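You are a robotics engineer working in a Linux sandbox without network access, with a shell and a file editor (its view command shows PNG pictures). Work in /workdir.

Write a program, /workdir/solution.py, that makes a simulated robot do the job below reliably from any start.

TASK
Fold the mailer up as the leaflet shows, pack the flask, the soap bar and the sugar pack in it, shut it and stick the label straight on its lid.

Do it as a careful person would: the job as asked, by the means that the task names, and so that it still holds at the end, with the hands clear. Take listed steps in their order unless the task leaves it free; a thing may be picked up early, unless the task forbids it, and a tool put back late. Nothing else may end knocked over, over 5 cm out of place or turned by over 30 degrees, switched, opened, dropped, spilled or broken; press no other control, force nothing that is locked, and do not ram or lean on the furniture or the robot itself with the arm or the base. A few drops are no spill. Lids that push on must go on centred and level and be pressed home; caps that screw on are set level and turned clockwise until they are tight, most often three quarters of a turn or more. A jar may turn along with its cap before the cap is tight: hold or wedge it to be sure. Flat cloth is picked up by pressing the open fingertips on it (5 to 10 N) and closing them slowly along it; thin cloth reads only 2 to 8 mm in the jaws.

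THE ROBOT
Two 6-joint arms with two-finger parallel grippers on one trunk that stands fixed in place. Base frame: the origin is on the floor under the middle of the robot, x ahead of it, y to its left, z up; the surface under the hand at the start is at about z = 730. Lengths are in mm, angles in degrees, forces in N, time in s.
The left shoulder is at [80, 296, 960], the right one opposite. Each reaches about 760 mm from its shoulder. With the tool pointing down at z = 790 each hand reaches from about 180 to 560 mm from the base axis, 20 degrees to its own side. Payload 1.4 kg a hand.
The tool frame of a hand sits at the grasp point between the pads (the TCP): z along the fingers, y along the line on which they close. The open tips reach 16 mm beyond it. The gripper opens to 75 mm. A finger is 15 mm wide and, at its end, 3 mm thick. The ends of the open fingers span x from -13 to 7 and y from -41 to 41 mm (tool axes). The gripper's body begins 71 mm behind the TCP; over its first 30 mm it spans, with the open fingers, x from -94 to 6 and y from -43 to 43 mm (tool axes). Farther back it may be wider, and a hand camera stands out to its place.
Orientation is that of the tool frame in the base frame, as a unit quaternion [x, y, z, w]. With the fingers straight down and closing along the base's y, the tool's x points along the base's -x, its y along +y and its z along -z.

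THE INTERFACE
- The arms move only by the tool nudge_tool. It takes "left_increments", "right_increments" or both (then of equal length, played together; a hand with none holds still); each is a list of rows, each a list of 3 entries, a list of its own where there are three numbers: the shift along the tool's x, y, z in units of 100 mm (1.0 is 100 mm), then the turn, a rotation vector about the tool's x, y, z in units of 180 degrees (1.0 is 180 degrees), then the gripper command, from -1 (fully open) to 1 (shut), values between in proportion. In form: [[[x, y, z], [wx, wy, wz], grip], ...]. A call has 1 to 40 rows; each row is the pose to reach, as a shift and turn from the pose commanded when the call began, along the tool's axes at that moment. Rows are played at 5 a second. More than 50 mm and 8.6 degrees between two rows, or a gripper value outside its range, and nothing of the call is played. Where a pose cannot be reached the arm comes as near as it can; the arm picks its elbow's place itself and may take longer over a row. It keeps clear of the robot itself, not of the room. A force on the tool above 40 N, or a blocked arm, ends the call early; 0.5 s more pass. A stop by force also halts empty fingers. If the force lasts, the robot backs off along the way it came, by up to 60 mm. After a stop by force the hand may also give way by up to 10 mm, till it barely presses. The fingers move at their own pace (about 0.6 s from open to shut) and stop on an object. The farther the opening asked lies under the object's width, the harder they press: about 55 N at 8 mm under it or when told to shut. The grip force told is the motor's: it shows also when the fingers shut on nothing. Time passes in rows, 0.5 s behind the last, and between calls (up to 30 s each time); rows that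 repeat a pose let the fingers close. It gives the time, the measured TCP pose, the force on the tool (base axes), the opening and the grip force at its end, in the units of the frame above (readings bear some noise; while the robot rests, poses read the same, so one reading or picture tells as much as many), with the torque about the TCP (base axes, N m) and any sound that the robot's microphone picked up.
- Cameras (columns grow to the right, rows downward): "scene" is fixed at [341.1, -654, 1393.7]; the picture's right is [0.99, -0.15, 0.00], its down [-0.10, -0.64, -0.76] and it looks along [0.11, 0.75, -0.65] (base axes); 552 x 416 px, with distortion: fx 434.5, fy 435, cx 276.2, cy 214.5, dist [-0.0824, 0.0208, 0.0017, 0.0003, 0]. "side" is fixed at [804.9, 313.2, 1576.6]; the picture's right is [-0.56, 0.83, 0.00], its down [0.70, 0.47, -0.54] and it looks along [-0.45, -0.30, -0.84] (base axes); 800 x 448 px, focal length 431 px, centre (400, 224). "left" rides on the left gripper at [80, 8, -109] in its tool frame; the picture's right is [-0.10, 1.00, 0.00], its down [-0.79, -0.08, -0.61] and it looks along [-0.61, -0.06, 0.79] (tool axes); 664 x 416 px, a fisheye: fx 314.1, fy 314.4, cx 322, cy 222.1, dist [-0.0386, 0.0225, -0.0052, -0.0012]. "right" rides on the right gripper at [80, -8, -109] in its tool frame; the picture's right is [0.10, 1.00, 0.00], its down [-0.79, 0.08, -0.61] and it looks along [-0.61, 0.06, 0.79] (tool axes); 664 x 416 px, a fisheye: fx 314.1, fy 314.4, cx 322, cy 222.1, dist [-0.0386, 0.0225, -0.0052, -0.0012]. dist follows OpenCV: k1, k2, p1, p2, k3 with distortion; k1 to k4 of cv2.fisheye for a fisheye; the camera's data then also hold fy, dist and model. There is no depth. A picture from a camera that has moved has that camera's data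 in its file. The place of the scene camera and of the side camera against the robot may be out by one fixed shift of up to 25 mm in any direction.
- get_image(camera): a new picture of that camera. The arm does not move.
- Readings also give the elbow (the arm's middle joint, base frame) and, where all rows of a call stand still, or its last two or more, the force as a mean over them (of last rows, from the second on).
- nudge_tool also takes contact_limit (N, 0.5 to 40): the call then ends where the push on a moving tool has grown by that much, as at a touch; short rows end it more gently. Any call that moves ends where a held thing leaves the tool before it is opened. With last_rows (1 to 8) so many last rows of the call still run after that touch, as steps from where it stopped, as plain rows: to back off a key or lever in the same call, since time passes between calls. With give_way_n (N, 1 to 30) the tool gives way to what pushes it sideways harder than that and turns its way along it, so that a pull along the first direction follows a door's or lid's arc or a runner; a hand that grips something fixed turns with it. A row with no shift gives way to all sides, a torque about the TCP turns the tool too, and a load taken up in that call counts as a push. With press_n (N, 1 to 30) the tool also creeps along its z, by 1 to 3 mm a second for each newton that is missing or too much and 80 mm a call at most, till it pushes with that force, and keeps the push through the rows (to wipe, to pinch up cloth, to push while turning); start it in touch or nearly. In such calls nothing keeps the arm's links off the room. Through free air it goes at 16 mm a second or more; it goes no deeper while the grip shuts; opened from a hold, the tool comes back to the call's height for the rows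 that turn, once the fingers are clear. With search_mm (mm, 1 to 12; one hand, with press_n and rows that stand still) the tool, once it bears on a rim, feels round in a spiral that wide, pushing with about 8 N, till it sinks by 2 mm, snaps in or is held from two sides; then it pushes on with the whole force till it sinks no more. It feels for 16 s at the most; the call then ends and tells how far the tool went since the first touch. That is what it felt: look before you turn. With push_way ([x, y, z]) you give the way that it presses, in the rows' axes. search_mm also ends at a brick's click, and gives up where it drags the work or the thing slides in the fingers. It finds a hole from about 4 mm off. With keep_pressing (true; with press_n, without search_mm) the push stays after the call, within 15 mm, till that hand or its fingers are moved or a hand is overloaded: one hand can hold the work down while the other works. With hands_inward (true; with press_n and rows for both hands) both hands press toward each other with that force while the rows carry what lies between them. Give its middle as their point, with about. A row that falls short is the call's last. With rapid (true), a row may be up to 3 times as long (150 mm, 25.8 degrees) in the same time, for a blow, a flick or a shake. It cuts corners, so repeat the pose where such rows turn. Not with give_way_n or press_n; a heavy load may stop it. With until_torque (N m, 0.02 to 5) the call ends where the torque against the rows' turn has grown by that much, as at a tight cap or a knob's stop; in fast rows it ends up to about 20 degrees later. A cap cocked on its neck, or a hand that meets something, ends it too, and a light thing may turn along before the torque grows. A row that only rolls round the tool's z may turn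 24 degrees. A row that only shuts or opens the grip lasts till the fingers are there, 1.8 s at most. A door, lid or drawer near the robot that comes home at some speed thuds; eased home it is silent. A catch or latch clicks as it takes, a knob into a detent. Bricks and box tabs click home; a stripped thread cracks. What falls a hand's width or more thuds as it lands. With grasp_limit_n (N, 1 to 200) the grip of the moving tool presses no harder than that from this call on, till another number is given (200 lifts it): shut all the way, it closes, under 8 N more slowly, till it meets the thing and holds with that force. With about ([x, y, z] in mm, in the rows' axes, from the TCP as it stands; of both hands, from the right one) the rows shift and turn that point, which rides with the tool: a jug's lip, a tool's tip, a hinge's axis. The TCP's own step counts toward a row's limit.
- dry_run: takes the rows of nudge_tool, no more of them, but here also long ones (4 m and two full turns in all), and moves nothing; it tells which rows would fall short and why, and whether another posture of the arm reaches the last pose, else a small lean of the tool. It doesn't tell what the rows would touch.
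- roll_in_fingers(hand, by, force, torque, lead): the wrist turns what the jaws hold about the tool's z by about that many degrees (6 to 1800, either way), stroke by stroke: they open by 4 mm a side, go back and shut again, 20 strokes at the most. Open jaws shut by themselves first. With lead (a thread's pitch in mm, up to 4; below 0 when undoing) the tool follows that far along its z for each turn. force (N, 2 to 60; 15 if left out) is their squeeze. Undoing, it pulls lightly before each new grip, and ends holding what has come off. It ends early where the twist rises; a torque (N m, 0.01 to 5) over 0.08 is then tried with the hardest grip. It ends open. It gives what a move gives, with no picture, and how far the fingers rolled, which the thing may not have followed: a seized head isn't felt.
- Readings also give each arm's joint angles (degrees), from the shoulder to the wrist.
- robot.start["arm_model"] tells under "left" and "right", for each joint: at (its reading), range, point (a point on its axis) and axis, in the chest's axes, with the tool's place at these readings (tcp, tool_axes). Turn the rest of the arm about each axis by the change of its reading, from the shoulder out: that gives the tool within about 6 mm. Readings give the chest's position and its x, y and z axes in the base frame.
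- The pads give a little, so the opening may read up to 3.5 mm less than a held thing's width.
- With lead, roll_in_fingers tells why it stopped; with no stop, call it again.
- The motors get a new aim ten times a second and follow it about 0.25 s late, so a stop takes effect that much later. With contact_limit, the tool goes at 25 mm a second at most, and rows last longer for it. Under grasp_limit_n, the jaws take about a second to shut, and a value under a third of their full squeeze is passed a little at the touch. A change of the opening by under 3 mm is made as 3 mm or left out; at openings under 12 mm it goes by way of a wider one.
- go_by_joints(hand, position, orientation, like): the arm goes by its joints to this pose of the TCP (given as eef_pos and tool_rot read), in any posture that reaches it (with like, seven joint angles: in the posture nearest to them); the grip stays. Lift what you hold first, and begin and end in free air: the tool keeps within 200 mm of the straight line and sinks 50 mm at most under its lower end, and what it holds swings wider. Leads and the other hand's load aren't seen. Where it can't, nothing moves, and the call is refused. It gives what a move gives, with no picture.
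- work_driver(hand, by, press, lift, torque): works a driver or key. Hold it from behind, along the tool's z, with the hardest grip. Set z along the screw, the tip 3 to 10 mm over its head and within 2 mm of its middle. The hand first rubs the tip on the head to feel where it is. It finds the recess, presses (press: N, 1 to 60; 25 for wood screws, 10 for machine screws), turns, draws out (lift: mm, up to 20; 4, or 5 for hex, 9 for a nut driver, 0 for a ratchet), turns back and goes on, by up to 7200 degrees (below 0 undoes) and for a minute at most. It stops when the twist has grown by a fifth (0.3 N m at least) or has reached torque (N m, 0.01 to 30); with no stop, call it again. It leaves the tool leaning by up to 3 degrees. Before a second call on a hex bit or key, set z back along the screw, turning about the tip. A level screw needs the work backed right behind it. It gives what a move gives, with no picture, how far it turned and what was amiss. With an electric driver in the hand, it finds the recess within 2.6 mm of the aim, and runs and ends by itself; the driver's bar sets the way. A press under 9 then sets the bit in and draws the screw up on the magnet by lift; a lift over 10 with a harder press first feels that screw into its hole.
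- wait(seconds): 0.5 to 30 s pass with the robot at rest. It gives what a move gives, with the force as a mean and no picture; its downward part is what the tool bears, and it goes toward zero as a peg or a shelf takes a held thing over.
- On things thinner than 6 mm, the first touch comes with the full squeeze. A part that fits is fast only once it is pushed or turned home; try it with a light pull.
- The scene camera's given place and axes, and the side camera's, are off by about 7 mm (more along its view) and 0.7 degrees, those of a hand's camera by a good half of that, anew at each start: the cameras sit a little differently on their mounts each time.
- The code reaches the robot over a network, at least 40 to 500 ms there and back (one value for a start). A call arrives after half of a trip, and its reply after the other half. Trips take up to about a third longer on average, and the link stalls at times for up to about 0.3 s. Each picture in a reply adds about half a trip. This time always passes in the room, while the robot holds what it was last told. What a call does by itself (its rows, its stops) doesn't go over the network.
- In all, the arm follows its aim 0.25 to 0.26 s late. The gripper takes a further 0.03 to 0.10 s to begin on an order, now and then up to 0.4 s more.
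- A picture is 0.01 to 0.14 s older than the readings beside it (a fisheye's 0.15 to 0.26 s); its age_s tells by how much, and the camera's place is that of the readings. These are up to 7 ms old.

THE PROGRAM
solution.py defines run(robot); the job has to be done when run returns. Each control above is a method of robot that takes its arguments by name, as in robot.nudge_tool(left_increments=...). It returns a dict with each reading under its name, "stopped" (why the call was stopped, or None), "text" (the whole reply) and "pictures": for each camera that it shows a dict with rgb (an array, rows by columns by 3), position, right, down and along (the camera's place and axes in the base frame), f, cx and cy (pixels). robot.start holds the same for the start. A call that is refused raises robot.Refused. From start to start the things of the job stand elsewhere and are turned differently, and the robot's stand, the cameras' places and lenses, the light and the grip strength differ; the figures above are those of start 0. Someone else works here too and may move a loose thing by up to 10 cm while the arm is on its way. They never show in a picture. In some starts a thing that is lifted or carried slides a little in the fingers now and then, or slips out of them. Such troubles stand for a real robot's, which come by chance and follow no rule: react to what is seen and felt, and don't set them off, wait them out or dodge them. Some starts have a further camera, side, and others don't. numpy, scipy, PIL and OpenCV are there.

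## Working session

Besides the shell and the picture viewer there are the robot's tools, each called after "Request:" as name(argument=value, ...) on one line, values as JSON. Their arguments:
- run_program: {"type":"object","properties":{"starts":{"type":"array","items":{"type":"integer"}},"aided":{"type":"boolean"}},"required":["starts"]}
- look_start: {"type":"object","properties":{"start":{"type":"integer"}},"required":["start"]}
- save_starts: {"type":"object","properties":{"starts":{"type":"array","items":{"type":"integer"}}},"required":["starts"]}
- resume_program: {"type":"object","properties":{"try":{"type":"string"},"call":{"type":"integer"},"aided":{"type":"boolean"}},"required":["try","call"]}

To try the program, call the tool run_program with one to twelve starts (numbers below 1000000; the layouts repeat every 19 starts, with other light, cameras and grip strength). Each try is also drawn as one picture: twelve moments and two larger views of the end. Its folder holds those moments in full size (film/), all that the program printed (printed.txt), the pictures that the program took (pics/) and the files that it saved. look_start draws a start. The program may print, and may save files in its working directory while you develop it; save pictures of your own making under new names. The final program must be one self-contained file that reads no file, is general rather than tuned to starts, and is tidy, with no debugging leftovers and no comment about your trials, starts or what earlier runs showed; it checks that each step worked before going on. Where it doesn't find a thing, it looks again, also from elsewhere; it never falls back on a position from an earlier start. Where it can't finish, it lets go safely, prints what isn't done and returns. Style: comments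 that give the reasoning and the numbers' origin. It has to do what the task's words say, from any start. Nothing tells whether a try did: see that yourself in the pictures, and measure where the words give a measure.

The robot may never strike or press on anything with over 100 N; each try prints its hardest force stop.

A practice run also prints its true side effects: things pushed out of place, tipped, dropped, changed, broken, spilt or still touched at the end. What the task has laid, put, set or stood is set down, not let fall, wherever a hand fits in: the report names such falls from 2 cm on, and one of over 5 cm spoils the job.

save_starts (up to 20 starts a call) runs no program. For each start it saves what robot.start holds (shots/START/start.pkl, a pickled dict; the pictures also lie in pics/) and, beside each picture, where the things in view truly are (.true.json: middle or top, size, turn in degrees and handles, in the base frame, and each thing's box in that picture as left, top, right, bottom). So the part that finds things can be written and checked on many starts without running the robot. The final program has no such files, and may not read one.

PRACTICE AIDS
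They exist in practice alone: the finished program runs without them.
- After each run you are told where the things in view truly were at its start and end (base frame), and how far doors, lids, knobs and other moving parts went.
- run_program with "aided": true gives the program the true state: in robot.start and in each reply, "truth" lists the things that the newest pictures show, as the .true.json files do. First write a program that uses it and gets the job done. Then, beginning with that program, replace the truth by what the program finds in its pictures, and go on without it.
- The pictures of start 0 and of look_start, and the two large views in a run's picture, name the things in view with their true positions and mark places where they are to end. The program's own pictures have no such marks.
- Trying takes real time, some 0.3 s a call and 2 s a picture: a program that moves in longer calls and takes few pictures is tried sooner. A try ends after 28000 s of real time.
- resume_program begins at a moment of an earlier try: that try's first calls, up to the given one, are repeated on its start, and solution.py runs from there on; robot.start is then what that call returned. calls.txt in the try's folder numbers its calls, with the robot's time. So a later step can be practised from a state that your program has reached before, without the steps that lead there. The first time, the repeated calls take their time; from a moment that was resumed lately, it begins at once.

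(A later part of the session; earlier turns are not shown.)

View /workdir/v/a.png

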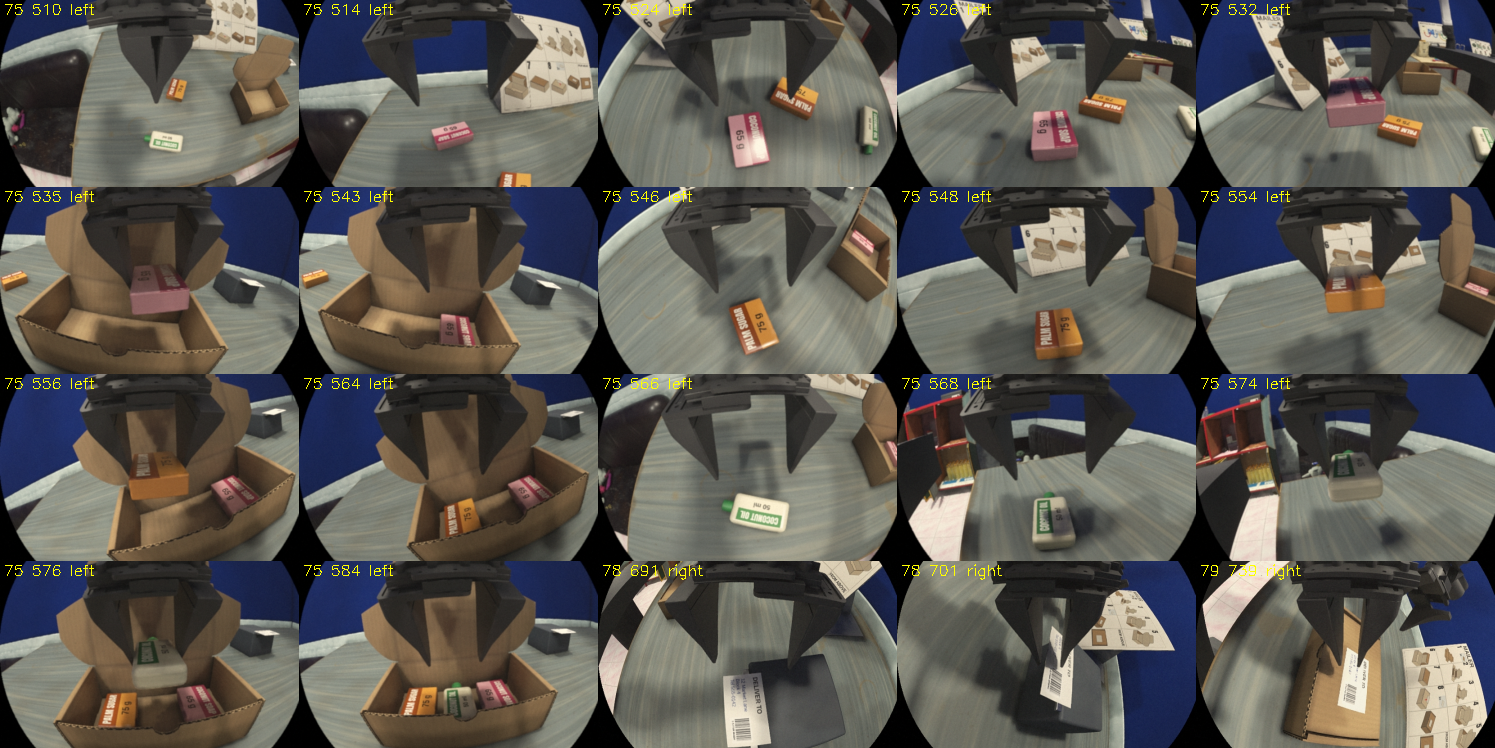

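```bash
cd /workdir; python3 - <<'E'
import re
def sub(f,a,b,n=1):
    s=open(f).read(); assert s.count(a)>=1,(f,a); assert n==0 or s.count(a)==n,(f,a,s.count(a)); open(f,'w').write(s.replace(a,b))
sub('src/base.py','import re\n','import copy\nimport re\n')
sub('src/base.py','def wrap(deg):','''def yaw(T):
    return np.degrees(np.arctan2(T[1, 0], T[0, 0]))


def wrap(deg):''')
sub('src/track.py','np.degrees(np.arctan2(M[1, 0], M[0, 0]))','yaw(M)')
s=open('src/shape.py').read()
a=s.index('class Block:'); b=s.index('def make_grids')
s=s[:a]+'''class Block:
    """Something that stands on the table: a pose, and its lowest and highest corner in that frame."""

    def __init__(self, T, bounds):
        self.T, (self.low, self.high) = T, np.array(bounds, float)

    def skin(self):
        (x0, y0, z0), (x1, y1, z1) = self.low, self.high
        return slab((z0, x0, x1, y0, y1), (z1, x0, x1, y0, y1), 15)

    def distance(self, points):
        points = apply(inv(self.T), points)
        beyond = np.maximum(points - self.high, self.low - points)
        return np.linalg.norm(np.maximum(beyond, 0), axis=-1) + np.minimum(beyond.max(-1), 0)


'''+s[b:]
open('src/shape.py','w').write(s)
sub('src/find.py',"""    for yaw in range(-180, 180, 3):
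        grid = plane(pose(R=rot('z', -yaw)), own, own)""","""    for turn in range(-180, 180, 3):
        grid = plane(pose(R=rot('z', -turn)), own, own)""")
sub('src/find.py',"rot('z', yaw))","rot('z', turn))")
sub('src/find.py',"""ITEMS = {'flask': (93, 44, 20), 'soap bar': (74, 46, 20), 'sugar pack': (70, 48, 20)}
FEEDER_SIZE = (120, 118, 75)        # its middle lies 59 mm behind the label's
""","""# The room that they take, from the middle of their tops; the label's takes in its feeder.
BOUNDS = {'flask': ((-46.5, -22, -20), (46.5, 22, 0)), 'soap bar': ((-37, -23, -20), (37, 23, 0)),
          'sugar pack': ((-35, -24, -20), (35, 24, 0)), 'label': ((-60, -23, -75), (60, 118, 0))}
ITEMS = ('soap bar', 'sugar pack', 'flask')
LEAFLET_FOOT = (((-240, 240, -30, 0), WOOD, 0), ((-210, 210, 0, 30), PAPER, 0))
""")
sub('src/find.py',"KK * (red - green)), np.tanh(KB * (blue - green)), KW * np.tanh(1.5 * green)], -1))\nKK, KB, KW = 4, 2.5, 0.7\n","4 * (red - green)), np.tanh(2.5 * (blue - green)), 0.7 * np.tanh(1.5 * green)], -1))\n")
open('src/find.py','a').write('''

def find_anywhere(pictures, name, middles):
    """Search each picture widely round these places, and take the find on which the pictures agree best:
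    whatever else looks alike does not lie at the thing's height, and so seems to move between them."""
    finds = [match(picture, LOOKS[name], pose([*middle, TABLE - BOUNDS[name][0][2]]), 290, 5, np.arange(0.0, 360, 12))
             for picture in pictures for middle in middles]
    places = [T for _, T in sorted(finds, key=lambda found: -found[0])[:6]]
    seen = [sorted((match(picture, LOOKS[name], T, 15, 2, np.arange(-9, 9.1, 3)) for picture in pictures), key=lambda found: -found[0])
            for T in places]
    return max(seen, key=lambda views: views[0][0] + (views[1][0] + views[2][0]) / 2)[0]
''')

# ---- bot
sub('src/bot.py','''    def anchor(self, hand):''','''    def check(self, condition, trouble):
        if not condition:
            raise Failure(trouble)

    def anchor(self, hand):''')
sub('src/bot.py','''    def look(self, *names, moved=0, changed=None):
        """Take pictures and bring the mailer's state up to date. It may have moved by about so many mm,
        and these creases are now expected at these angles. Returns how many edge points fit."""
        pictures = [self.picture(name) for name in names]
        self.tracker.loosen(moved, changed or {})
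        self.tracker.search(pictures)
        return sum(self.tracker.observe(picture) for picture in pictures)
''','''    def glance(self, *names, moved=0, changed=None):
        """Take pictures and bring the mailer's state up to date. It may have moved by about so many mm,
        and these creases are now expected at these angles. Returns how many edge points fit."""
        pictures = [self.picture(name) for name in names]
        self.tracker.loosen(moved, changed or {})
        self.tracker.search(pictures)
        return sum(self.tracker.observe(picture) for picture in pictures)

    def look(self, *names, moved=2, changed=None):
        """As glance; where the mailer is not as expected, all cameras search for it."""
        self.check(self.glance(*names, moved=moved, changed=changed) or self.glance('scene', *HANDS, moved=20),
                   'the mailer cannot be made out')
''')
sub('src/bot.py',"self.look(hand) if good > 2","self.glance(hand) if good > 2")
sub('src/bot.py','''    def park(self, hand):''','''    def approach(self, hand, place, opening=None):
        """Travel to the pose that place() gives and have a look; once more if the mailer has moved meanwhile."""
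        for _ in range(3):
            T = place()
            self.travel(hand, T, opening)
            self.look(hand)
            if gap(T, place())[0] < 15:
                return
        raise Failure('the mailer does not keep still')

    def park(self, hand):''')
sub('src/bot.py',"raised(q, chance.uniform(0, 120))","raised(q, chance.uniform(0, 120))")
sub('src/bot.py','''    def rate(self, hand, keys,''','''    def clearance(self, M):
        """How far the card would be from feeder and leaflet, with the mailer at this pose."""
        points = card_points(M, self.tracker.angles)
        return min([np.inf] + [thing.distance(points).min() for name, thing in self.things.items() if name not in ITEMS])

    def rate(self, hand, keys,''')
sub('src/arm.py','''        self.straight = self.chain(STRAIGHT)''','''        self.taken = None                   # the hand's pose when it took that up
        self.straight = self.chain(STRAIGHT)''')

# ---- fold
f='src/fold.py'
sub(f,'''        self.travel(hand, place(0, 75, 80)[0], 75)
        self.look(hand)
''','''        self.approach(hand, lambda: place(0, 75, 80)[0], 75)
''')
sub(f,'''        self.travel(hand, place() @ pose([0, 0, -back]), opening)
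        self.look(hand, moved=2)
''','''        self.approach(hand, lambda: place() @ pose([0, 0, -back]), opening)
''')
sub(f,'''        if self.arms[hand].width < 1:
            raise Failure(f'the {hand} hand has missed the card')
''','''        self.check_hold(hand)

    def check_hold(self, hand):
        self.check(self.arms[hand].width > 1, f'the {hand} hand has no hold on the card')
''')
sub(f,'''        self.travel(side, pose(45 * UP) @ path(*option)[0], 0)
        self.look(side, moved=3)
''','''        self.approach(side, lambda: pose(45 * UP) @ path(*option)[0], 0)
''')
sub(f,'''        T, opening = self.roll_path(side, *option)[0]
        self.travel(side, T @ pose([0, 0, -25]), opening)
        self.look(side, moved=3)
''','''        self.approach(side, lambda: self.roll_path(side, *option)[0][0] @ pose([0, 0, -25]), 75)
''')
sub(f,'''        self.travel(side, place(*option, 120), 0)
        self.look(side, moved=3)
        T, before = place(*option), self.clicks
        self.creep(side, T, 36 * UP)
        for force in (8, 12, 16, 20, 25, 30):
            if self.clicks < before + 2:
                self.go(side, T, push=-force * UP, hold=4)
        self.go(side, T)
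''','''        self.approach(side, lambda: place(*option, 120), 0)
        self.creep(side, place(*option), 36 * UP)
        self.press_tabs(side, (8, 12, 16, 20, 25, 30))
''')
sub(f,'''    def seat(self, side):
        """With the jaws just loose, push the rolled side down so that its tabs find their slots."""
        T, before = self.here(side), self.clicks
        self.go(side, T, opening=[7.5], grasp_limit_n=200, hold=5)
        for force in (8, 14, 20, 26):
            if self.clicks < before + 2:
                self.go(side, T, push=-force * UP, hold=5)
        self.go(side, T)
''','''    def press_tabs(self, side, forces):
        """Push down, harder step by step, till the side's two tabs have clicked."""
        T = self.here(side)
        for force in forces:
            if self.clicks[side] < 2:
                self.go(side, T, push=-force * UP, hold=5)
        self.go(side, T)

    def seat(self, side):
        """With the jaws just loose, push the rolled side down so that its tabs find their slots."""
        self.go(side, self.here(side), opening=[7.5], grasp_limit_n=200, hold=5)
        self.press_tabs(side, (8, 14, 20, 26))
''')
sub(f,'''"""Press on a rolled side's ridge, harder step by step, till its two tabs have clicked."""''','''"""Press on a rolled side's ridge with the shut fingers."""''')
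sub(f,'''        for k, (T, opening) in enumerate(self.roll_path(side, *option)):''','''        self.clicks[side] = 0
        for k, (T, opening) in enumerate(self.roll_path(side, *option)):''')
sub('src/bot.py','''        self.clicks = 0
''','''        self.clicks = dict.fromkeys(HANDS, 0)       # heard while this hand moved
''')
sub('src/bot.py','''        self.clicks += str(reply.get('heard')).count('click')
''','')
sub('src/bot.py','''        stopped = self.reply['stopped'] or \'\'
''','''        self.clicks[hand] += str(self.reply.get('heard')).count('click')
        stopped = self.reply['stopped'] or \'\'
''')
sub(f,'''        self.travel(hand, place(*grip, *way[0][:2]), width)
        self.look(hand, moved=2)
''','''        self.approach(hand, lambda: place(*grip, *way[0][:2]), width)
''')
sub(f,'''        self.travel(hand, pose(30 * UP) @ first(pitch), 54)
        self.look(hand, moved=2)
''','''        self.approach(hand, lambda: pose(30 * UP) @ first(pitch), 54)
''')
s=open(f).read()
a=s.index('    def crease_all(self):'); b=s.index('    # ------------------------------------------------------------ the lid')
s=s[:a]+s[b:]
a=s.index('\n    def fold_flaps(self):')
s=s[:a]+'''        self.dwell()
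        self.go(hand, self.here(hand))
        self.go(hand, pose(90 * UP) @ self.here(hand))
        self.look(hand, 'scene', moved=8, changed={'lid': 88, 'tuck': 89})
'''
s=s.replace('''        self.look(hand, moved=4, changed={'tuck': 46})
        self.fold_tuck2(hand)

    def fold_tuck2(self, hand):''','''        self.look(hand, moved=4, changed={'tuck': 46})

    def fold_tuck(self, hand):''').replace('''    def fold_tuck(self, hand):
        """A push''','''    def turn_tuck(self, hand):
        """A push''').replace('''        self.pinch(hand, lambda: place(pitch, 0))
        self.go(hand, *[place(pitch, angle) for angle in (20, 40, 60, 80)], speed=8)''','''        self.pinch(hand, lambda: place(pitch, self.tracker.angles['tuck']))
        self.go(hand, *[place(pitch, angle) for angle in np.linspace(self.tracker.angles['tuck'], 80, 5)[1:]], speed=8)''')
open(f,'w').write(s)
E
cat > src/pack.py <<'E'


# ---------------------------------------------------------------- goods and label

def nearer(T):
    """The hand on the side of this pose."""
    return HANDS[int(T[1, 3] < 0)]


def near(A, B, length, angle):
    return bool(np.all(np.less(gap(A, B), (length, angle))))


class Packer(Folder):
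    """The steps that find and move things."""

    # Poses of the left hand (the right one's mirror them) from which it looks over the table: x, y, height, pitch.
    # The second set is for what the first has not shown.
    OVERVIEWS = (((290, 330, 215, -12), (430, 300, 220, 5)), ((330, 180, 240, 0), (340, 450, 230, -5), (480, 400, 200, 15)))

    def survey(self, names):
        """Find these things, wherever they are on the table."""
        x, y = self.tracker.M[:2, 3]
        pictures = [self.picture('scene')]
        for views in self.OVERVIEWS:
            for hand, s in zip(HANDS, (1, -1)):
                for ahead, aside, height, pitch in views:
                    T = pose([ahead, s * aside + y / 2, TABLE + height], upright(180, pitch))
                    if self.rate(hand, [(T, 75)], cards=[self.card()]) > 0:
                        self.travel(hand, T, 75)
                        pictures.append(self.picture(hand))
                self.park(hand)
            found = {name: find_anywhere(pictures, name, [(x + 130, y + 330), (x + 130, y - 330)]) for name in names}
            self.things.update({name: Block(T, BOUNDS[name]) for name, (score, T) in found.items() if score > 0.6})
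            names = [name for name, (score, _) in found.items() if score <= 0.6]
            if not names:
                return
        raise Failure(f'the {names[0]} is not to be seen')

    def find_leaflet(self):
        """The leaflet stands close behind the blank and leans back by 35 degrees. If neither hand sees it there, it is not in the way."""
        guess = pose(self.tracker.M[:3, 3] + [370, 0, 0], rot('z', -90))
        for hand in (nearer(guess), other(nearer(guess))):
            picture = self.peer(hand, guess[:3, 3], slants=(50,))
            score, T = match(picture, LEAFLET_FOOT, guess, 160, 3, np.arange(-30, 30.1, 2))
            self.park(hand)
            if score > 0.3:
                self.things['leaflet'] = Block(T @ pose(R=rot('x', 55)), ((-250, 0, -150), (250, 325, 0)))
                return

    def peer(self, hand, point, height=210, slants=(10, 30, 45)):
        """A picture of this point from so far above."""
        def place(slant, bearing):
            eye = point + height * (UP + np.tan(np.radians(slant)) * rot('z', bearing)[:, 0])
            # Pitched so, the camera sees the point between the fingertips and the picture's edge.
            return pose(eye, upright(bearing, slant - 20)) @ pose([-80, 0, 109])

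        def rating(*option):
            T = place(*option)
            return min(self.rate(hand, [(T, 75)]), self.spare(self.posture(hand, T, 75), card=card) / 15)

        card = self.card()
        option = self.choose([(slant, bearing) for slant in slants for bearing in (180, 140, 220, 100, 260)], rating, 'a view')
        self.park(other(hand))
        self.travel(hand, place(*option), 75)
        return self.picture(hand)

    def locate(self, name):
        """Have a close look at a thing, which may have been moved by 100 mm; if it is not there, search the table."""
        for _ in range(3):
            thing = self.things[name]
            score, T = find(self.peer(nearer(thing.T), thing.T[:3, 3]), LOOKS[name], thing.T, 130)
            if score < 0.5:
                self.survey([name])
                continue
            moved, thing.T = gap(thing.T, T)[0], T
            if moved < 30:
                return
        raise Failure(f'the {name} cannot be made out')

    def verify(self, hand, name):
        """Make sure that a thing is still there, now that the hand has come to it."""
        thing = self.things[name]
        score, T = match(self.picture(hand), LOOKS[name], thing.T, 30, 2, np.arange(-16, 16.1, 4))
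        self.check(score > 0.25 and near(T, thing.T, 14, 10), f'the {name} is no longer where it was')

    # ------------------------------------------------------------ sliding

    def slide(self, name, T, goal, spots, opening):
        """Press two fingertips on one of these spots of something flat, and draw it from pose T to the goal.
        The tips hold twice as well as the table (friction 0.7 against 0.35)."""
        def place(spot, bearing, pitch, t):
            return between(T, goal, t) @ pose(spot, upright(bearing, pitch)) @ pose([-5 * np.sign(pitch), 0, -16])

        def rating(hand, *touch):
            keys = [(place(*touch, t), opening, TIP) for t in (0, 1)] + [(pose(50 * UP) @ place(*touch, 0), opening)]
            return self.rate(hand, keys, cards=[card, None if name == 'mailer' else card, card], but=[name])

        card, force = self.card(), 6
        hand, *touch = self.choose([(hand, spot, bearing, pitch) for pitch in (0, 25, 45, -20) for hand in (nearer(T), other(nearer(T)))
                                    for spot in spots for bearing in range(-90, 270, 45)], rating, f'the {name}')
        self.park(other(hand))
        self.travel(hand, pose(50 * UP) @ place(*touch, 0), opening)
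        if name == 'mailer':
            self.look(hand)
            self.check(near(self.tracker.M, T, 15, 6), 'the mailer is no longer where it was')
        else:
            self.verify(hand, name)
        self.creep(hand, place(*touch, 0), 36 * UP)
        self.go(hand, place(*touch, 0), push=-force * UP)
        way = unit(place(*touch, 1)[:3, 3] - place(*touch, 0)[:3, 3])
        self.go(hand, *[place(*touch, t) for t in (0.25, 0.5, 0.75, 1)], speed=8, push=force * (0.3 * way - UP))
        self.go(hand, place(*touch, 1))
        self.go(hand, pose(70 * UP) @ place(*touch, 1))
        return hand

    def sweep(self, goal):
        return [between(self.tracker.M, goal, t) for t in (0.25, 0.5, 0.75, 1)]

    def drag(self, site):
        """Slide the blank to the site, stroke by stroke; by a detour if the feeder is in the straight way."""
        for _ in range(6):
            M = self.tracker.M
            if near(M, site, 7, 2.5):
                return
            shift = site[:3, 3] - M[:3, 3]
            goals = [goal for goal in (site, pose(shift * [0, 1, 0]) @ M, pose(shift) @ M, pose(-shift) @ site) if not near(goal, M, 7, 2.5)]
            goal = max(goals, key=lambda goal: min(3, *map(self.clearance, self.sweep(goal))))
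            self.clear_way([*self.sweep(goal), site])
            hand = self.slide('mailer', M, goal, [(X, Y, CARD) for Y in (35, 0, 90, 170) for X in (0, 45, -45)], 75)
            self.tracker.put(goal)
            self.look(hand, 'scene', moved=12)
        self.check(near(self.tracker.M, site, 15, 5), 'the blank does not slide')

    def carry(self, hand, site):
        """Draw the mailer, which this hand holds, to the site."""
        if not near(self.tracker.M, site, 7, 2.5):
            self.go(hand, *[M @ inv(self.tracker.M) @ self.here(hand) for M in self.sweep(site)], speed=8)
            self.tracker.put(site)
            self.look(hand, 'scene', moved=8)

    def shift(self, site):
        """Bring the mailer to the site by its front wall."""
        if not near(self.tracker.M, site, 10, 3):
            hand = nearer(between(self.tracker.M, site, 0.5))
            self.hold_front(hand, 30)
            self.carry(hand, site)
            self.let_go(hand)
            self.look(hand, moved=6)

    def work_area(self, sites):
        """The card's points as the mailer passes these poses. While its sides are open, the hands need the whole flat blank's room."""
        angles = self.tracker.angles if self.tracker.angles['left outer'] > 80 else {}
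        return np.vstack([card_points(M, angles) for M in sites])

    def clear_way(self, sites):
        """Slide aside the items that lie where the mailer is to go."""
        area = self.work_area(sites)
        for name in ITEMS:
            for _ in range(3):
                if name in self.things and self.things[name].distance(area).min() < 22:
                    self.locate(name)
                    self.set_aside(name, area)

    def set_aside(self, name, area):
        """Slide an item, by the shortest free way, to a place off this area where it can be gripped."""
        thing, card, area = self.things[name], self.card(), cKDTree(area)
        others = [one for one in self.things.values() if one is not thing]

        def room(T):
            points = apply(T, thing.skin())
            return min(card.query(points, distance_upper_bound=60)[0].min(), *[one.distance(points).min() for one in others])

        def rating(goal):
            score = min(area.query(apply(goal, thing.skin()), distance_upper_bound=60)[0].min() - 28, room(goal) - 15) / 15
            if score < 0 or min(room(between(thing.T, goal, t)) for t in np.linspace(0.1, 0.9, 9)) < min(room(thing.T) - 2, 8):
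                return -1
            return min(score, max(self.rate_grip(name, goal, card, *grip) for grip in self.GRIPS))

        goals = [pose(thing.T[:3, 3] + length * rot('z', heading)[:, 0], rot('z', turn) @ thing.T[:3, :3])
                 for length in range(30, 240, 25) for turn in (0, 35, -35) for heading in range(0, 360, 20)]
        # The table is sure to reach this far round the work.
        goal, = self.choose([(T,) for T in goals if 290 < T[0, 3] < 600 and abs(T[1, 3]) < max(abs(thing.T[1, 3]), 360)],
                            rating, f'a free place for the {name}')
        self.slide(name, thing.T, goal, [(-3, 0, 0)], 24)
        thing.T = goal
        self.locate(name)

    # ------------------------------------------------------------ packing

    # Where each item goes in the box (X, Y), and how far it leans as it is set down: the fingers
    # thicken by 20 degrees towards the hand and would else meet the side walls.
    BERTHS = {'soap bar': (57, 10, -15), 'sugar pack': (-57, 10, 15), 'flask': (0, 5, 0)}
    # From which end the hand comes, and how far it is pitched to keep its body off the standing lid.
    GRIPS = ((1, 33), (-1, 33), (1, 40), (-1, 40))

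    @staticmethod
    def grip(way, pitch):
        """The hand's pose in an item's frame, with the jaws across its width."""
        return pose([0, 0, -9], upright(90 + 90 * way, pitch)) @ pose([0, 0, -11])

    def berth(self, name, way, pitch):
        (X, Y, lean), (_, half, height) = self.BERTHS[name], np.abs(BOUNDS[name][0])
        item = pose([X, Y, CARD + abs(sin(lean)) * half], rot('y', lean) @ rot('z', 90 * way)) @ pose(height * UP)
        return self.tracker.M @ item @ self.grip(way, pitch)

    def rate_grip(self, name, T, card, *grip):
        T = T @ self.grip(*grip)
        return min(self.rate(nearer(T), [(T, 70), (pose(60 * UP) @ T, 70)], cards=[card] * 2, but=[name]),
                   card.query(apply(T, both(ROUGH_FINGER, 70)), distance_upper_bound=30)[0].min() / 10 - 1)

    def rate_berth(self, hand, name, *grip):
        return self.rate(hand, [(self.berth(name, *grip), 50)], but=ITEMS)

    def take(self, name):
        """Pick an item up, after sliding it to a better place if need be. Returns the hand and its grip."""
        card = self.card()
        self.locate(name)
        for _ in range(3):
            if max(self.rate_grip(name, self.things[name].T, card, *grip) for grip in self.GRIPS) < 0.15:
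                self.set_aside(name, self.work_area([self.tracker.M]))
        thing = self.things[name]
        hand = nearer(thing.T)
        grip = self.choose(self.GRIPS, lambda *grip: min(self.rate_grip(name, thing.T, card, *grip), self.rate_berth(hand, name, *grip)),
                           f'the {name}')
        arm, T = self.arms[hand], thing.T @ self.grip(*grip)
        self.travel(hand, pose(60 * UP) @ T, 70)
        self.verify(hand, name)
        self.creep(hand, T, 40 * UP)
        self.go(hand, T, opening=0, grasp_limit_n=10, hold=8)       # gentle enough for a light carton
        self.check(abs(arm.width - 2 * thing.high[1]) < 5, f'the {name} is not properly in the jaws')
        arm.load, arm.taken = apply(inv(self.grip(*grip)), thing.skin()), T
        self.go(hand, pose(50 * UP) @ T, speed=10)
        return hand, grip

    def pack(self, name):
        hand, grip = self.take(name)
        arm, X = self.arms[hand], self.BERTHS[name][0]

        def above(Y, share=1.0):
            return share * self.tracker.M[:3, :3] @ [-X / 3, Y, 85]

        self.approach(hand, lambda: pose(above(-5)) @ self.berth(name, *grip))
        T = self.berth(name, *grip)
        self.creep(hand, T, above(-5, 0.6))
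        self.check(arm.width > 35, f'the {name} has slipped out of the jaws')
        arm.load = np.zeros((0, 3))
        del self.things[name]
        self.go(hand, T, push=-2 * UP)
        T = pose(6 * self.tracker.M[:3, 1]) @ T
        self.go(hand, T, speed=3)
        self.go(hand, T, opening=arm.width + 7, hold=4)
        self.go(hand, pose(above(-25)) @ T, speed=12)
        self.look(hand, moved=4)

    # ------------------------------------------------------------ the label

    LABEL_SPOT = np.array([12, 1, 64.0])        # the leaflet has it a little right of the lid's middle
    # The camera's side, and the hand's lean to the front and pitch. The more it leans, the less the label is bent.
    LABEL_GRIPS = [(bearing, lean, pitch) for lean, pitch in ((50, 0), (42, 0), (50, -20), (35, 0), (42, -20), (50, -40), (35, -20), (40, -40))
                   for bearing in (0, 180)]

    @staticmethod
    def label_grip(bearing, lean, pitch):
        """The hand's pose in the label's frame, with the tips on the strip that stands out from the feeder."""
        return pose([0, -12, 0], rot('x', lean) @ upright(bearing, pitch)) @ pose(-TIP)

    def laying_pose(self, grip, Y, Z, opening=0):
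        """The lower fingertip this far from where it holds the laid label."""
        bearing, lean, pitch = grip
        return self.at(self.LABEL_SPOT + [0, Y - 12, Z], rot('x', min(lean, 45)) @ upright(bearing, pitch), [0, cos(bearing) * opening / 2, 16])

    def choose_label_grip(self):
        L, card = self.things['label'].T, self.card()

        def rating(*grip):
            T = L @ self.label_grip(*grip)
            keys = [(T, 20), (pose(-18 * L[:3, 1]) @ T, 20), (self.laying_pose(grip, -19, 3, 16), 16), (self.laying_pose(grip, 7, 70), 0)]
            return self.rate(nearer(L), keys, cards=[card] * 4, but=['label'])

        return self.choose(self.LABEL_GRIPS, rating, 'the label')

    def take_label(self):
        """Pinch the label's free edge and peel it off the feeder. Returns the hand and its grip."""
        self.locate('label')
        L, grip = self.things['label'].T, self.choose_label_grip()
        hand, T, back = nearer(L), L @ self.label_grip(*grip), -18 * L[:3, 1]
        self.travel(hand, pose(back + 40 * UP) @ T, 20)
        self.verify(hand, 'label')
        self.creep(hand, pose(back) @ T, 30 * UP)
        self.go(hand, T, speed=5)
        self.go(hand, T, opening=[0], speed=5, grasp_limit_n=200, hold=4)
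        self.go(hand, pose(back + 35 * UP) @ T, speed=4)
        self.go(hand, pose(95 * UP) @ T)
        return hand, grip

    def lay_label(self, hand, grip):
        """Let the far edge touch first and lower the label on to the lid; then draw the lower finger out from under it."""
        self.approach(hand, lambda: self.laying_pose(grip, 7, 70))
        self.creep(hand, self.laying_pose(grip, 7, 22), 30 * UP)
        self.go(hand, self.laying_pose(grip, 2, 12), self.laying_pose(grip, 0, 3), speed=4)
        self.go(hand, self.laying_pose(grip, 0, 3, 16), opening=[16], speed=4, hold=4)
        self.go(hand, self.laying_pose(grip, -19, 3, 16), self.laying_pose(grip, -34, 30, 16), speed=4)

    def find_label(self, hand):
        """The label's pose on the lid."""
        spot = self.tracker.M @ pose(self.LABEL_SPOT)
        picture = self.peer(hand, spot[:3, 3], 190)
        self.look(hand)
        score, T = find(picture, (((-52, 52, -32, 32), CARD_COLOUR, 0), *LOOKS['label'][1:]), spot, 60)
        self.check(score > 0.5, 'the label is not to be seen on the lid')
        return T

    def smooth_label(self, hand, L):
        """Rub the label down from its middle to both ends, in three rows a fingertip wide."""
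        for Y in (0, -15, 15):
            T = L @ pose([0, Y, 0], upright(-90)) @ pose(-TIP)
            self.travel(hand, pose(30 * UP) @ T, 0)
            self.creep(hand, T, 24 * UP)
            self.go(hand, T, push=-8 * UP)
            self.go(hand, T, opening=[72], push=-8 * UP, speed=8)
            self.go(hand, T)
            self.go(hand, pose(30 * UP) @ T)
E
cat > src/job.py <<'E'


# ---------------------------------------------------------------- the job

class Job(Packer):
    """The stages of the job. Each first brings the mailer to a site, then does what is still to do, and checks it."""

    def lacks(self, crease, least):
        return self.tracker.angles[crease] < least

    def require(self, crease, least):
        self.check(not self.lacks(crease, least), f'the {crease} panel stands at {self.tracker.angles[crease]:.0f} degrees, not {least} or more')

    def raise_ends(self, site):
        self.drag(site)
        for side in HANDS:
            self.fold_flat(side + ' back ear', 90, 178)
            self.fold_flat(side + ' inner', 32, 90)

    def raise_front(self, site):
        self.drag(site)
        self.fold_flat('front', 78, 150)

    def crease_end(self, site, side):
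        holder = other(side)
        self.hold_front(holder)
        self.carry(holder, site)
        for _ in range(2):
            if self.lacks(side + ' front ear', 85):
                self.fold_front_ear(side)
        self.require(side + ' front ear', 80)
        self.crease_side(side)
        self.let_go(holder)

    def fold_body(self, site):
        # While the lid lies flat, the leaflet may keep the blank short of its site.
        self.shift(max((pose([-back, 0, 0]) @ site for back in range(0, 100, 5)), key=lambda M: min(self.clearance(M), 8)))
        self.park('left')
        self.raise_back('left', site)
        pitch = self.hold_back_ear('right')
        self.roll('left')
        self.go('left', self.here('left'), opening=[5.5], hold=4)
        self.draw_down('right', 'front', pitch)
        self.seat('left')
        for opening in (30, 0):
            self.go('left', self.here('left'), opening=[opening], hold=5)
        self.go('left', self.here('left'), push=-10 * UP)
        self.let_go('right', 30, 90)
        self.roll('right')
        self.seat('right')
        for hand in HANDS:
            self.let_go(hand, 30, 90)
            self.park(hand)
        self.look('scene', moved=6, changed={'front': 89, 'back': 89, 'lid': 0})

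    def lock_sides(self, site):
        for side in HANDS:
            if self.clicks[side] < 2:
                self.park(other(side))
                self.press_home(side)
            self.check(self.clicks[side] >= 2, f'the tabs of the {side} side have not clicked home')

    def load(self, site, name):
        if name in self.things:
            self.shift(site)
            self.pack(name)

    def fold_flaps(self, site):
        self.shift(site)
        if self.lacks('tuck', 55) or self.lacks('right wing', 88):
            self.hold_lid('left')
            if self.lacks('tuck', 35):
                self.turn_tuck('right')
            if self.lacks('tuck', 55):
                self.fold_tuck('right')
            if self.lacks('right wing', 88):
                self.fold_wing('right')
            self.let_go('left', 35, 85)
        self.require('tuck', 55)
        self.require('right wing', 88)

    def fold_left_wing(self, site):
        if self.lacks('left wing', 88):
            self.hold_front('right', 45)
            self.carry('right', site)
            self.go('right', self.here('right'), push=-6 * UP)
            self.fold_wing('left')
            self.let_go('right')
        self.require('left wing', 88)

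    def close(self, site):
        if self.lacks('lid', 85):
            self.shift(site)
            self.park('right')
            self.shut('left')
        self.require('lid', 85)
        self.choose_label_grip()        # the shut box cannot be shifted, so its site has to suit the label too

    def stick_label(self, site):
        hand, grip = self.take_label()
        self.lay_label(hand, grip)
        L = self.find_label(hand)
        self.smooth_label(hand, L)

    # ------------------------------------------------------------ choosing the site

    def best_site(self, stage, *args):
        """The mailer's pose at which a stage has most room, found by rehearsing it; staying put counts for something."""
        M, costs = self.tracker.M, {}

        def site(step):
            return pose(M[:3, 3] + [10 * step[0], 10 * step[1], 0], rot('z', yaw(M) + 3 * step[2]))

        def cost(step):
            if step not in costs:
                rehearsal, area = Rehearsal(self), self.work_area([site(step)])
                getattr(rehearsal, stage)(site(step), *args)
                items = sum(np.clip(1.2 - self.things[name].distance(area).min() / 30, 0, 0.4) for name in ITEMS if name in self.things)
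                costs[step] = rehearsal.want + 0.4 * items + 0.1 * any(step) + 0.002 * np.linalg.norm(step)
            return costs[step]

        # The arms work best square to the mailer, with its middle about 360 mm ahead.
        square = [tuple(np.rint([(360 - M[0, 3]) / 10, -share * M[1, 3] / 10, wrap(-90 - yaw(M)) / 3]).astype(int)) for share in (0, 1)]
        best = min([(0, 0, 0), *square], key=cost)
        for size in (4, 2, 1):
            while cost(best) > 0.1:
                moves = [tuple(best + size * sign * axis) for axis in np.eye(3, dtype=int) for sign in (1, -1)]
                if min(map(cost, moves)) >= cost(best):
                    break
                best = min(moves, key=cost)
        return site(best)

    def perform(self, stage, *args):
        site = self.tracker.M if stage in ('lock_sides', 'stick_label') else self.best_site(stage, *args)
        self.clear_way(self.sweep(site))
        getattr(self, stage)(site, *args)


class Rehearsal(Job):
    """Goes through a stage on the model alone, and adds up how short of room its steps are."""

    def __init__(self, job):
        self.arms, self.tracker, self.clicks = copy.deepcopy((job.arms, job.tracker, job.clicks))
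        self.things = {name: thing for name, thing in job.things.items() if name not in ITEMS}
        self.hands = {name: nearer(thing.T) for name, thing in job.things.items()}
        self.want = 0

    def note(self, score):
        self.want += max(0.6 - score, 0) ** 2

    def choose(self, options, rating, what):
        scores = []
        for option in options:
            if max(scores, default=0) < 0.6:
                scores.append(rating(*option))
        self.note(max(scores))
        return options[int(np.argmax(scores))]

    def go(self, hand, *path, opening=None, push=None, point=TIP, **_):
        arm = self.arms[hand]
        arm.goal = arm.q = arm.solve(path[-1], 0)
        arm.told = arm.goal if push is None else arm.goal + arm.give(arm.goal, push, point)
        if opening is not None:
            arm.opening = np.ravel(opening)[-1]

    def travel(self, hand, T, opening=None):
        self.go(hand, T, opening=opening)

    def creep(self, hand, T, back):
        self.go(hand, T)

    def look(self, *names, moved=0, changed=None):
        self.tracker.loosen(0, changed or {})

    def check(self, condition, trouble):
        pass

    def dwell(self):
        pass

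    def drag(self, site):
        self.tracker.put(site)
        self.note(self.clearance(site) / 8 - 1)

    def carry(self, hand, site):
        super().carry(hand, site)
        self.drag(site)

    def shift(self, site):
        super().shift(site)
        self.drag(site)

    def fold_flat(self, name, least, peak):
        for rest in (0, least - 10):
            self.look(changed={name: rest})
            self.prise(name, peak)
        self.look(changed={name: least})

    def load(self, site, name):
        self.shift(site)
        self.choose(self.GRIPS, lambda *grip: self.rate_berth(self.hands[name], name, *grip), name)


STAGES = (('raise_ends',), ('raise_front',), ('crease_end', 'left'), ('crease_end', 'right'), ('fold_body',), ('lock_sides',),
          *[('load', name) for name in ITEMS], ('fold_flaps',), ('fold_left_wing',), ('close',), ('stick_label',))
E
echo "base cam model arm shape track find bot fold pack job" > src/ORDER
python3 - <<'E'
def sub(f,a,b,n=1):
    s=open(f).read(); assert s.count(a)==n,(f,a,s.count(a)); open(f,'w').write(s.replace(a,b))
sub('/workdir/src/fold.py','def raise_back(self, holder):','def raise_back(self, holder, site):')
sub('/workdir/src/fold.py','goal = self.site if','goal = site if')
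sub('/workdir/src/bot.py','def send(self, hand, table, carrying=False, **options):','def send(self, hand, table, **options):')
sub('/workdir/src/bot.py','if carrying or','if len(arm.load) or')
sub('/workdir/src/bot.py','table[done:], carrying, **options','table[done:], **options')
E
cat > tools/ed.py <<'E'
def sub(f,a,b,n=1):
    f=f if '/' in f else f'/workdir/src/{f}.py'
    s=open(f).read(); assert s.count(a)==n or (n==0 and a in s),(f,a,s.count(a)); open(f,'w').write(s.replace(a,b))
def put(f,start,end,new):
    """replace from `start` up to (not including) `end` (None: the file's end)"""
    f=f if '/' in f else f'/workdir/src/{f}.py'
    s=open(f).read(); assert s.count(start)==1,(start,s.count(start)); a=s.index(start); b=len(s) if end is None else s.index(end,a+1); open(f,'w').write(s[:a]+new+s[b:])
E
cat > tools/sites.py <<'E'
"""the sites that the rehearsal picks in each layout, with what stays tight"""
import sys,time; sys.path.insert(0,'/workdir/tools')
from lib import *
from multiprocessing import Pool
FOOT={0:727,1:671,2:679,3:685,4:747,5:673,6:670,7:676,8:612,9:625,10:727,11:651,12:670,13:625,14:696,15:636,16:642,17:691,18:670}
class R:
    start=pickle.load(open('/workdir/shots/12/start.pkl','rb'))
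class F(Rehearsal):
    def choose(s,options,rating,what):
        o=super().choose(options,rating,what); sc=rating(*o)
        if sc<LIM:
            hand,keys,beside,cards,but=s.last; res=[]
            for i,(k,c) in enumerate(zip(keys,cards or [None]*len(keys))):
                a=s.arms[hand]; q=a.solve(k[0],0); read,true=s.posture(hand,*k); free=true[2*len(ROUGH_FINGER):]
                j=np.minimum(q-a.range[:,0],a.range[:,1]-q).argmin(); pl=np.maximum(read[:,0]-168,read[:,2]-900)-read[:,3]
                v={f'j{j}={q[j]:.0f}' if q[2]>30 else 'reach':(a.leeway(q)-1.5)*1.5,f'plat{apply(inv(k[0]),true[pl.argmin(),:3]).round().astype(int).tolist()}':pl.min(),'table':np.min(free[:,2]-free[:,3])-738}
                if beside is not None: v.update(guard=distance(read,beside[0])-35)
                if c is not None: v['card']=np.min(c.query(free[:,:3])[0]-free[:,3]-4)
                for n,t in s.things.items():
                    if n not in but: v[n[:5]]=np.min(t.distance(true[:,:3])-true[:,3]-8)
                res+=[(x,f'k{i}:{n} {x:.0f}') for n,x in v.items()]
            s.notes.append(f'{what[4:]}{[x for x in o if np.isscalar(x)]} {min(res)[1]}')
        elif what=='the label': s.notes.append(str(o))
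        return o
    def rate(s,hand,keys,beside=None,cards=None,but=()):
        s.last=hand,keys,beside,cards,but; return super().rate(hand,keys,beside,cards,but)
LIM=float(os.environ.get('LIM',0))
def one(n):
    T=layout(n); b=Job(R()); b.tracker.put(tpose(T['mailer'])); t=time.time(); out=f'{n}:'
    for k in BOUNDS: b.things[k]=Block(tpose(T[k])@pose([0,0,-BOUNDS[k][0][2]]),BOUNDS[k])
    b.things['leaflet']=Block(pose([FOOT[n],b.tracker.M[1,3],TABLE],rot('z',-90)@rot('x',55)),((-250,0,-150),(250,325,0)))
    for i,(stage,*args) in enumerate(STAGES):
        if stage in('lock_sides','stick_label'): continue
        S=b.best_site(stage,*args); f=F(b); f.notes=[]; getattr(f,stage)(S,*args)
        if gap(S,b.tracker.M)[0]+gap(S,b.tracker.M)[1]>1: out+=f' {i}>({S[0,3]:.0f},{S[1,3]:.0f},{yaw(S):.0f})'
        if f.clearance(S)<8: out+=f' clear{f.clearance(S):.0f}'
        for k in ITEMS:
            if k in b.things and b.things[k].distance(b.work_area([S])).min()<22: out+=' move '+k[:2]; b.things[k].T=pose([0,300,0])@b.things[k].T
        if f.notes: out+=f' [{i} '+'; '.join(dict.fromkeys(f.notes))+']'
        b.arms,b.tracker=f.arms,f.tracker
        if stage=='load': del b.things[args[0]]
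    return out+f' {time.time()-t:.0f}s'
if __name__=='__main__':
    with Pool(2) as p:
        for r in p.imap(one,eval(sys.argv[1])): print(r,flush=True)
E
export OMP_NUM_THREADS=1 OPENBLAS_NUM_THREADS=1; timeout 570 python3 tools/sites.py "[12,8,9,18,15,13]"
```

```text
12: 0>(333,19,-96) 1>(343,9,-96) 4>(363,9,-90) 9>(373,9,-96) [11 (0, 50, 0)] 59s
8: 0>(286,60,-88) move so move fl 1>(296,60,-121) [2 front wall[18] k0:plat[86, -8, -117] -49; left front ear[90, 30] k4:guard -11] 3>(306,150,-88) move su [3 right side[10] k0:label -0; right side[10] k3:j3=85 -1] 4>(366,150,-91) [4 left back ear[51, 90] k1:card -2] 10>(356,50,-91) [11 (0, 50, -20)] 153s
9: 0>(263,152,-79) [0 left inner panel['left', 8, -1, 30, 45] k0:plat[86, 9, -117] -103] 1>(303,152,-67) move so 2>(313,142,-91) 3>(313,132,-85) [3 right side[25] k1:label -44] 4>(363,152,-91) [4 front wall[18] k1:plat[7, -47, -55] -0] 9>(363,2,-79) [9 right wing[170, 198, -1] k2:label -35] [10 front wall[18] k0:card -2] [11 (0, 35, 0)] 95s
18: 0>(319,158,-95) move fl 1>(349,158,-89) 3>(359,158,-89) [3 right side[25] k1:label -37; right side[25] k3:guard -4] 4>(359,148,-89) 9>(379,38,-86) [9 right wing[164, 190, 1] k2:label -57] [11 (0, 42, 0)] 70s
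15: 0>(305,142,-84) 1>(305,142,-69) 2>(325,142,-90) 3>(325,132,-63) 4>(365,132,-90) [4 front wall[18] k1:plat[7, -47, -55] -2] 10>(365,52,-90) 11>(365,12,-90) [11 label[180, 40, -40] k1:plat[35, -4, -124] -4] 90s
13: [0 right inner panel['right', 8, -1, 15, 38] k0:plat[-90, 51, -55] -75] 1>(283,-17,-120) 2>(313,-17,-120) [2 front wall[18] k0:plat[6, 43, -85] -49; left front ear[120, 15] k4:guard -33] 3>(313,23,-72) move su [3 right side[0] k1:label -19] 4>(363,23,-90) [4 front wall[18] k1:plat[7, -47, -55] -11] 11>(363,-47,-90) [11 label[0, 40, -40] k2:card -3] 82s
```

```bash
cd /workdir; cat > /tmp/e.py <<'E'
import sys; sys.path.insert(0,'/workdir/tools')
from ed import *
put('bot','    def rate(self, hand, keys','    def travel(','''    def rate(self, hand, keys, beside=None, cards=None, but=()):
        """How well a hand fits these poses and openings: 1 with room to spare, below 0 not at all."""
        arm = self.arms[hand]
        worst = min(1, *[(arm.leeway(arm.solve(key[0], 0)) - 1.5) / 10 for key in keys])
        for key, card in zip(keys, cards or [None] * len(keys)):
            if worst > self.to_beat:
                worst = min(worst, self.spare(self.posture(hand, *key), beside, card, True, but) / 15)
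        return worst

    def best(self, options, rating):
        """The first option that rates well, or else the best one; and its rating."""
        best, self.to_beat = options[0], -np.inf
        for option in options:
            score = rating(*option)
            if score > self.to_beat:
                best, self.to_beat = option, score
            if score > 0.7:
                break
        score, self.to_beat = self.to_beat, -np.inf
        return best, score

    def choose(self, options, rating, what):
        option, score = self.best(options, rating)
        self.check(score > -0.3, f'no hand can get at {what}')
        return option

''')
sub('bot','''friction."""

    def __init__(self, robot):''','''friction."""
    to_beat = -np.inf       # while options are compared, a rating under this need not be worked out in full

    def __init__(self, robot):''')
put('job','    def choose(self, options, rating, what):','    def go(','''    def choose(self, options, rating, what):
        option, score = self.best(options, rating)
        self.note(score)
        return option

''')
put('fold','    def hold_front(self','    def fold_front_ear','''    def hold_front(self, holders, places, site=None):
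        """Hold the front wall, and by it the mailer, with one of these hands, so far towards its own end.
        The hold has to fit at the site as well, if one is given. Returns the hand."""
        move = np.eye(4) if site is None else site @ inv(self.tracker.M)

        def place(hand, X, pitch):
            s = SIDES[hand]
            return self.pinch_pose('front', (s * X, -104), 90 + s * pitch, -s)

        def rating(*option):
            T = place(*option)
            return self.rate(option[0], [(T, 40), (T @ pose([0, 0, -65]), 40), (move @ T, 35)], cards=[card, card, None])

        card = self.card()
        option = self.choose([(hand, X, pitch) for pitch in (34, 26, 18) for hand in holders for X in places], rating, 'the front wall')
        self.park(other(option[0]))
        self.pinch(option[0], lambda: place(*option))
        return option[0]

''')
put('pack','    def carry(self','    def work_area','''    def shift(self, site):
        """Draw the mailer to the site by its front wall."""
        if not near(self.tracker.M, site, 7, 2.5):
            hand = self.hold_front(HANDS, (30, 65), site)
            self.go(hand, *[M @ inv(self.tracker.M) @ self.here(hand) for M in self.sweep(site)], speed=8)
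            self.tracker.put(site)
            self.let_go(hand)
            self.look(hand, 'scene', moved=8)

''')
put('job','    def carry(self','    def shift','')
sub('job','''        holder = other(side)
        self.hold_front(holder)
        self.carry(holder, site)
''','''        self.shift(site)
        holder = self.hold_front([other(side)], [72])
''')
sub('job','''            self.hold_front('right', 45)
            self.carry('right', site)
''','''            self.shift(site)
            self.hold_front(['right'], [45, 60])
''')
sub('job','''                moves = [tuple(best + size * sign * axis) for axis in np.eye(3, dtype=int) for sign in (1, -1)]
                if min(map(cost, moves)) >= cost(best):
                    break
                best = min(moves, key=cost)
''','''                # Steps along one axis come first; slanting ones only where much is still amiss.
                moves = [tuple(best + size * way) for way in ways if np.abs(way).sum() == 1 or cost(best) > 0.7]
                better = next((move for move in moves if cost(move) < cost(best) - 0.01), None)
                if better is None:
                    break
                best = better
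''')
sub('job','''        best = min([(0, 0, 0), *square], key=cost)
''','''        best = (0, 0, 0) if cost((0, 0, 0)) < 0.1 else min([(0, 0, 0), *square], key=cost)
        ways = sorted(np.array(list(np.ndindex(3, 3, 3))) - 1, key=np.linalg.norm)
''')
sub('fold','''            spot = panel.at + beyond * panel.out + along * np.abs(panel.axis)
''','''            slope = abs(np.tan(np.radians(heading))) if 'wing' in name else 0      # a wing is too narrow to be crossed aslant
            spot = panel.at + beyond * panel.out + (along + slope * beyond) * np.abs(panel.axis)
''')
sub('fold','((164, 10, 1), (164, 20, 1), (170, 18, -1))','((170, 10, 1), (175, 20, 1), (180, 33, 1), (180, 18, -1), (180, 33, -1))')
sub('fold',"[(10,), (25,), (0,)]","[(10,), (18,), (25,), (0,), (34,)]")
sub('/workdir/tools/sites.py',"o=super().choose(options,rating,what); sc=rating(*o)","o=super().choose(options,rating,what); sc=rating(*o)")
E
python3 /tmp/e.py; export OMP_NUM_THREADS=1 OPENBLAS_NUM_THREADS=1; timeout 575 python3 tools/sites.py "[8,9,18,13,15,12]"
```

```text
8: 0>(296,60,-88) move so move fl 1>(296,0,-115) 2>(306,0,-91) [2 front wall['right', 72, 34] k1:plat[-32, 47, -55] -4] 3>(306,140,-91) [3 front wall['left', 65, 26] k1:plat[-32, -47, -55] -1; front wall['left', 72, 26] k1:plat[-32, -47, -55] -1; right front ear[90, 30] k5:plat[6, 43, -85] -3; right side[0] k0:label -7] 4>(396,140,-91) move su [4 left back ear[51, 90] k1:card -2] 10>(356,40,-91) [11 (0, 50, -20)] 288s
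9: 0>(303,172,-94) 1>(303,132,-118) 2>(313,122,-88) 3>(313,132,-94) [3 right front ear[90, 30] k5:plat[6, 43, -85] -5; right side[10] k1:label -26] 4>(363,152,-91) 9>(363,152,-79) [11 (0, 35, 0)] 226s
18: 0>(319,398,-95) move so move su move fl 1>(359,358,-89) 2>(359,158,-89) 3>(339,108,-98) [3 right side[10] k0:plat[89, -8, -121] -19; right side[10] k1:label -0] 4>(359,148,-89) 9>(359,148,-77) [11 (0, 35, 0)] 186s
13: 0>(283,43,-90) move su 1>(283,3,-126) 2>(313,3,-90) 3>(313,133,-90) move fl 4>(363,133,-90) 10>(323,43,-90) 11>(363,3,-78) [11 label[0, 40, -40] k2:card -3] 208s
```

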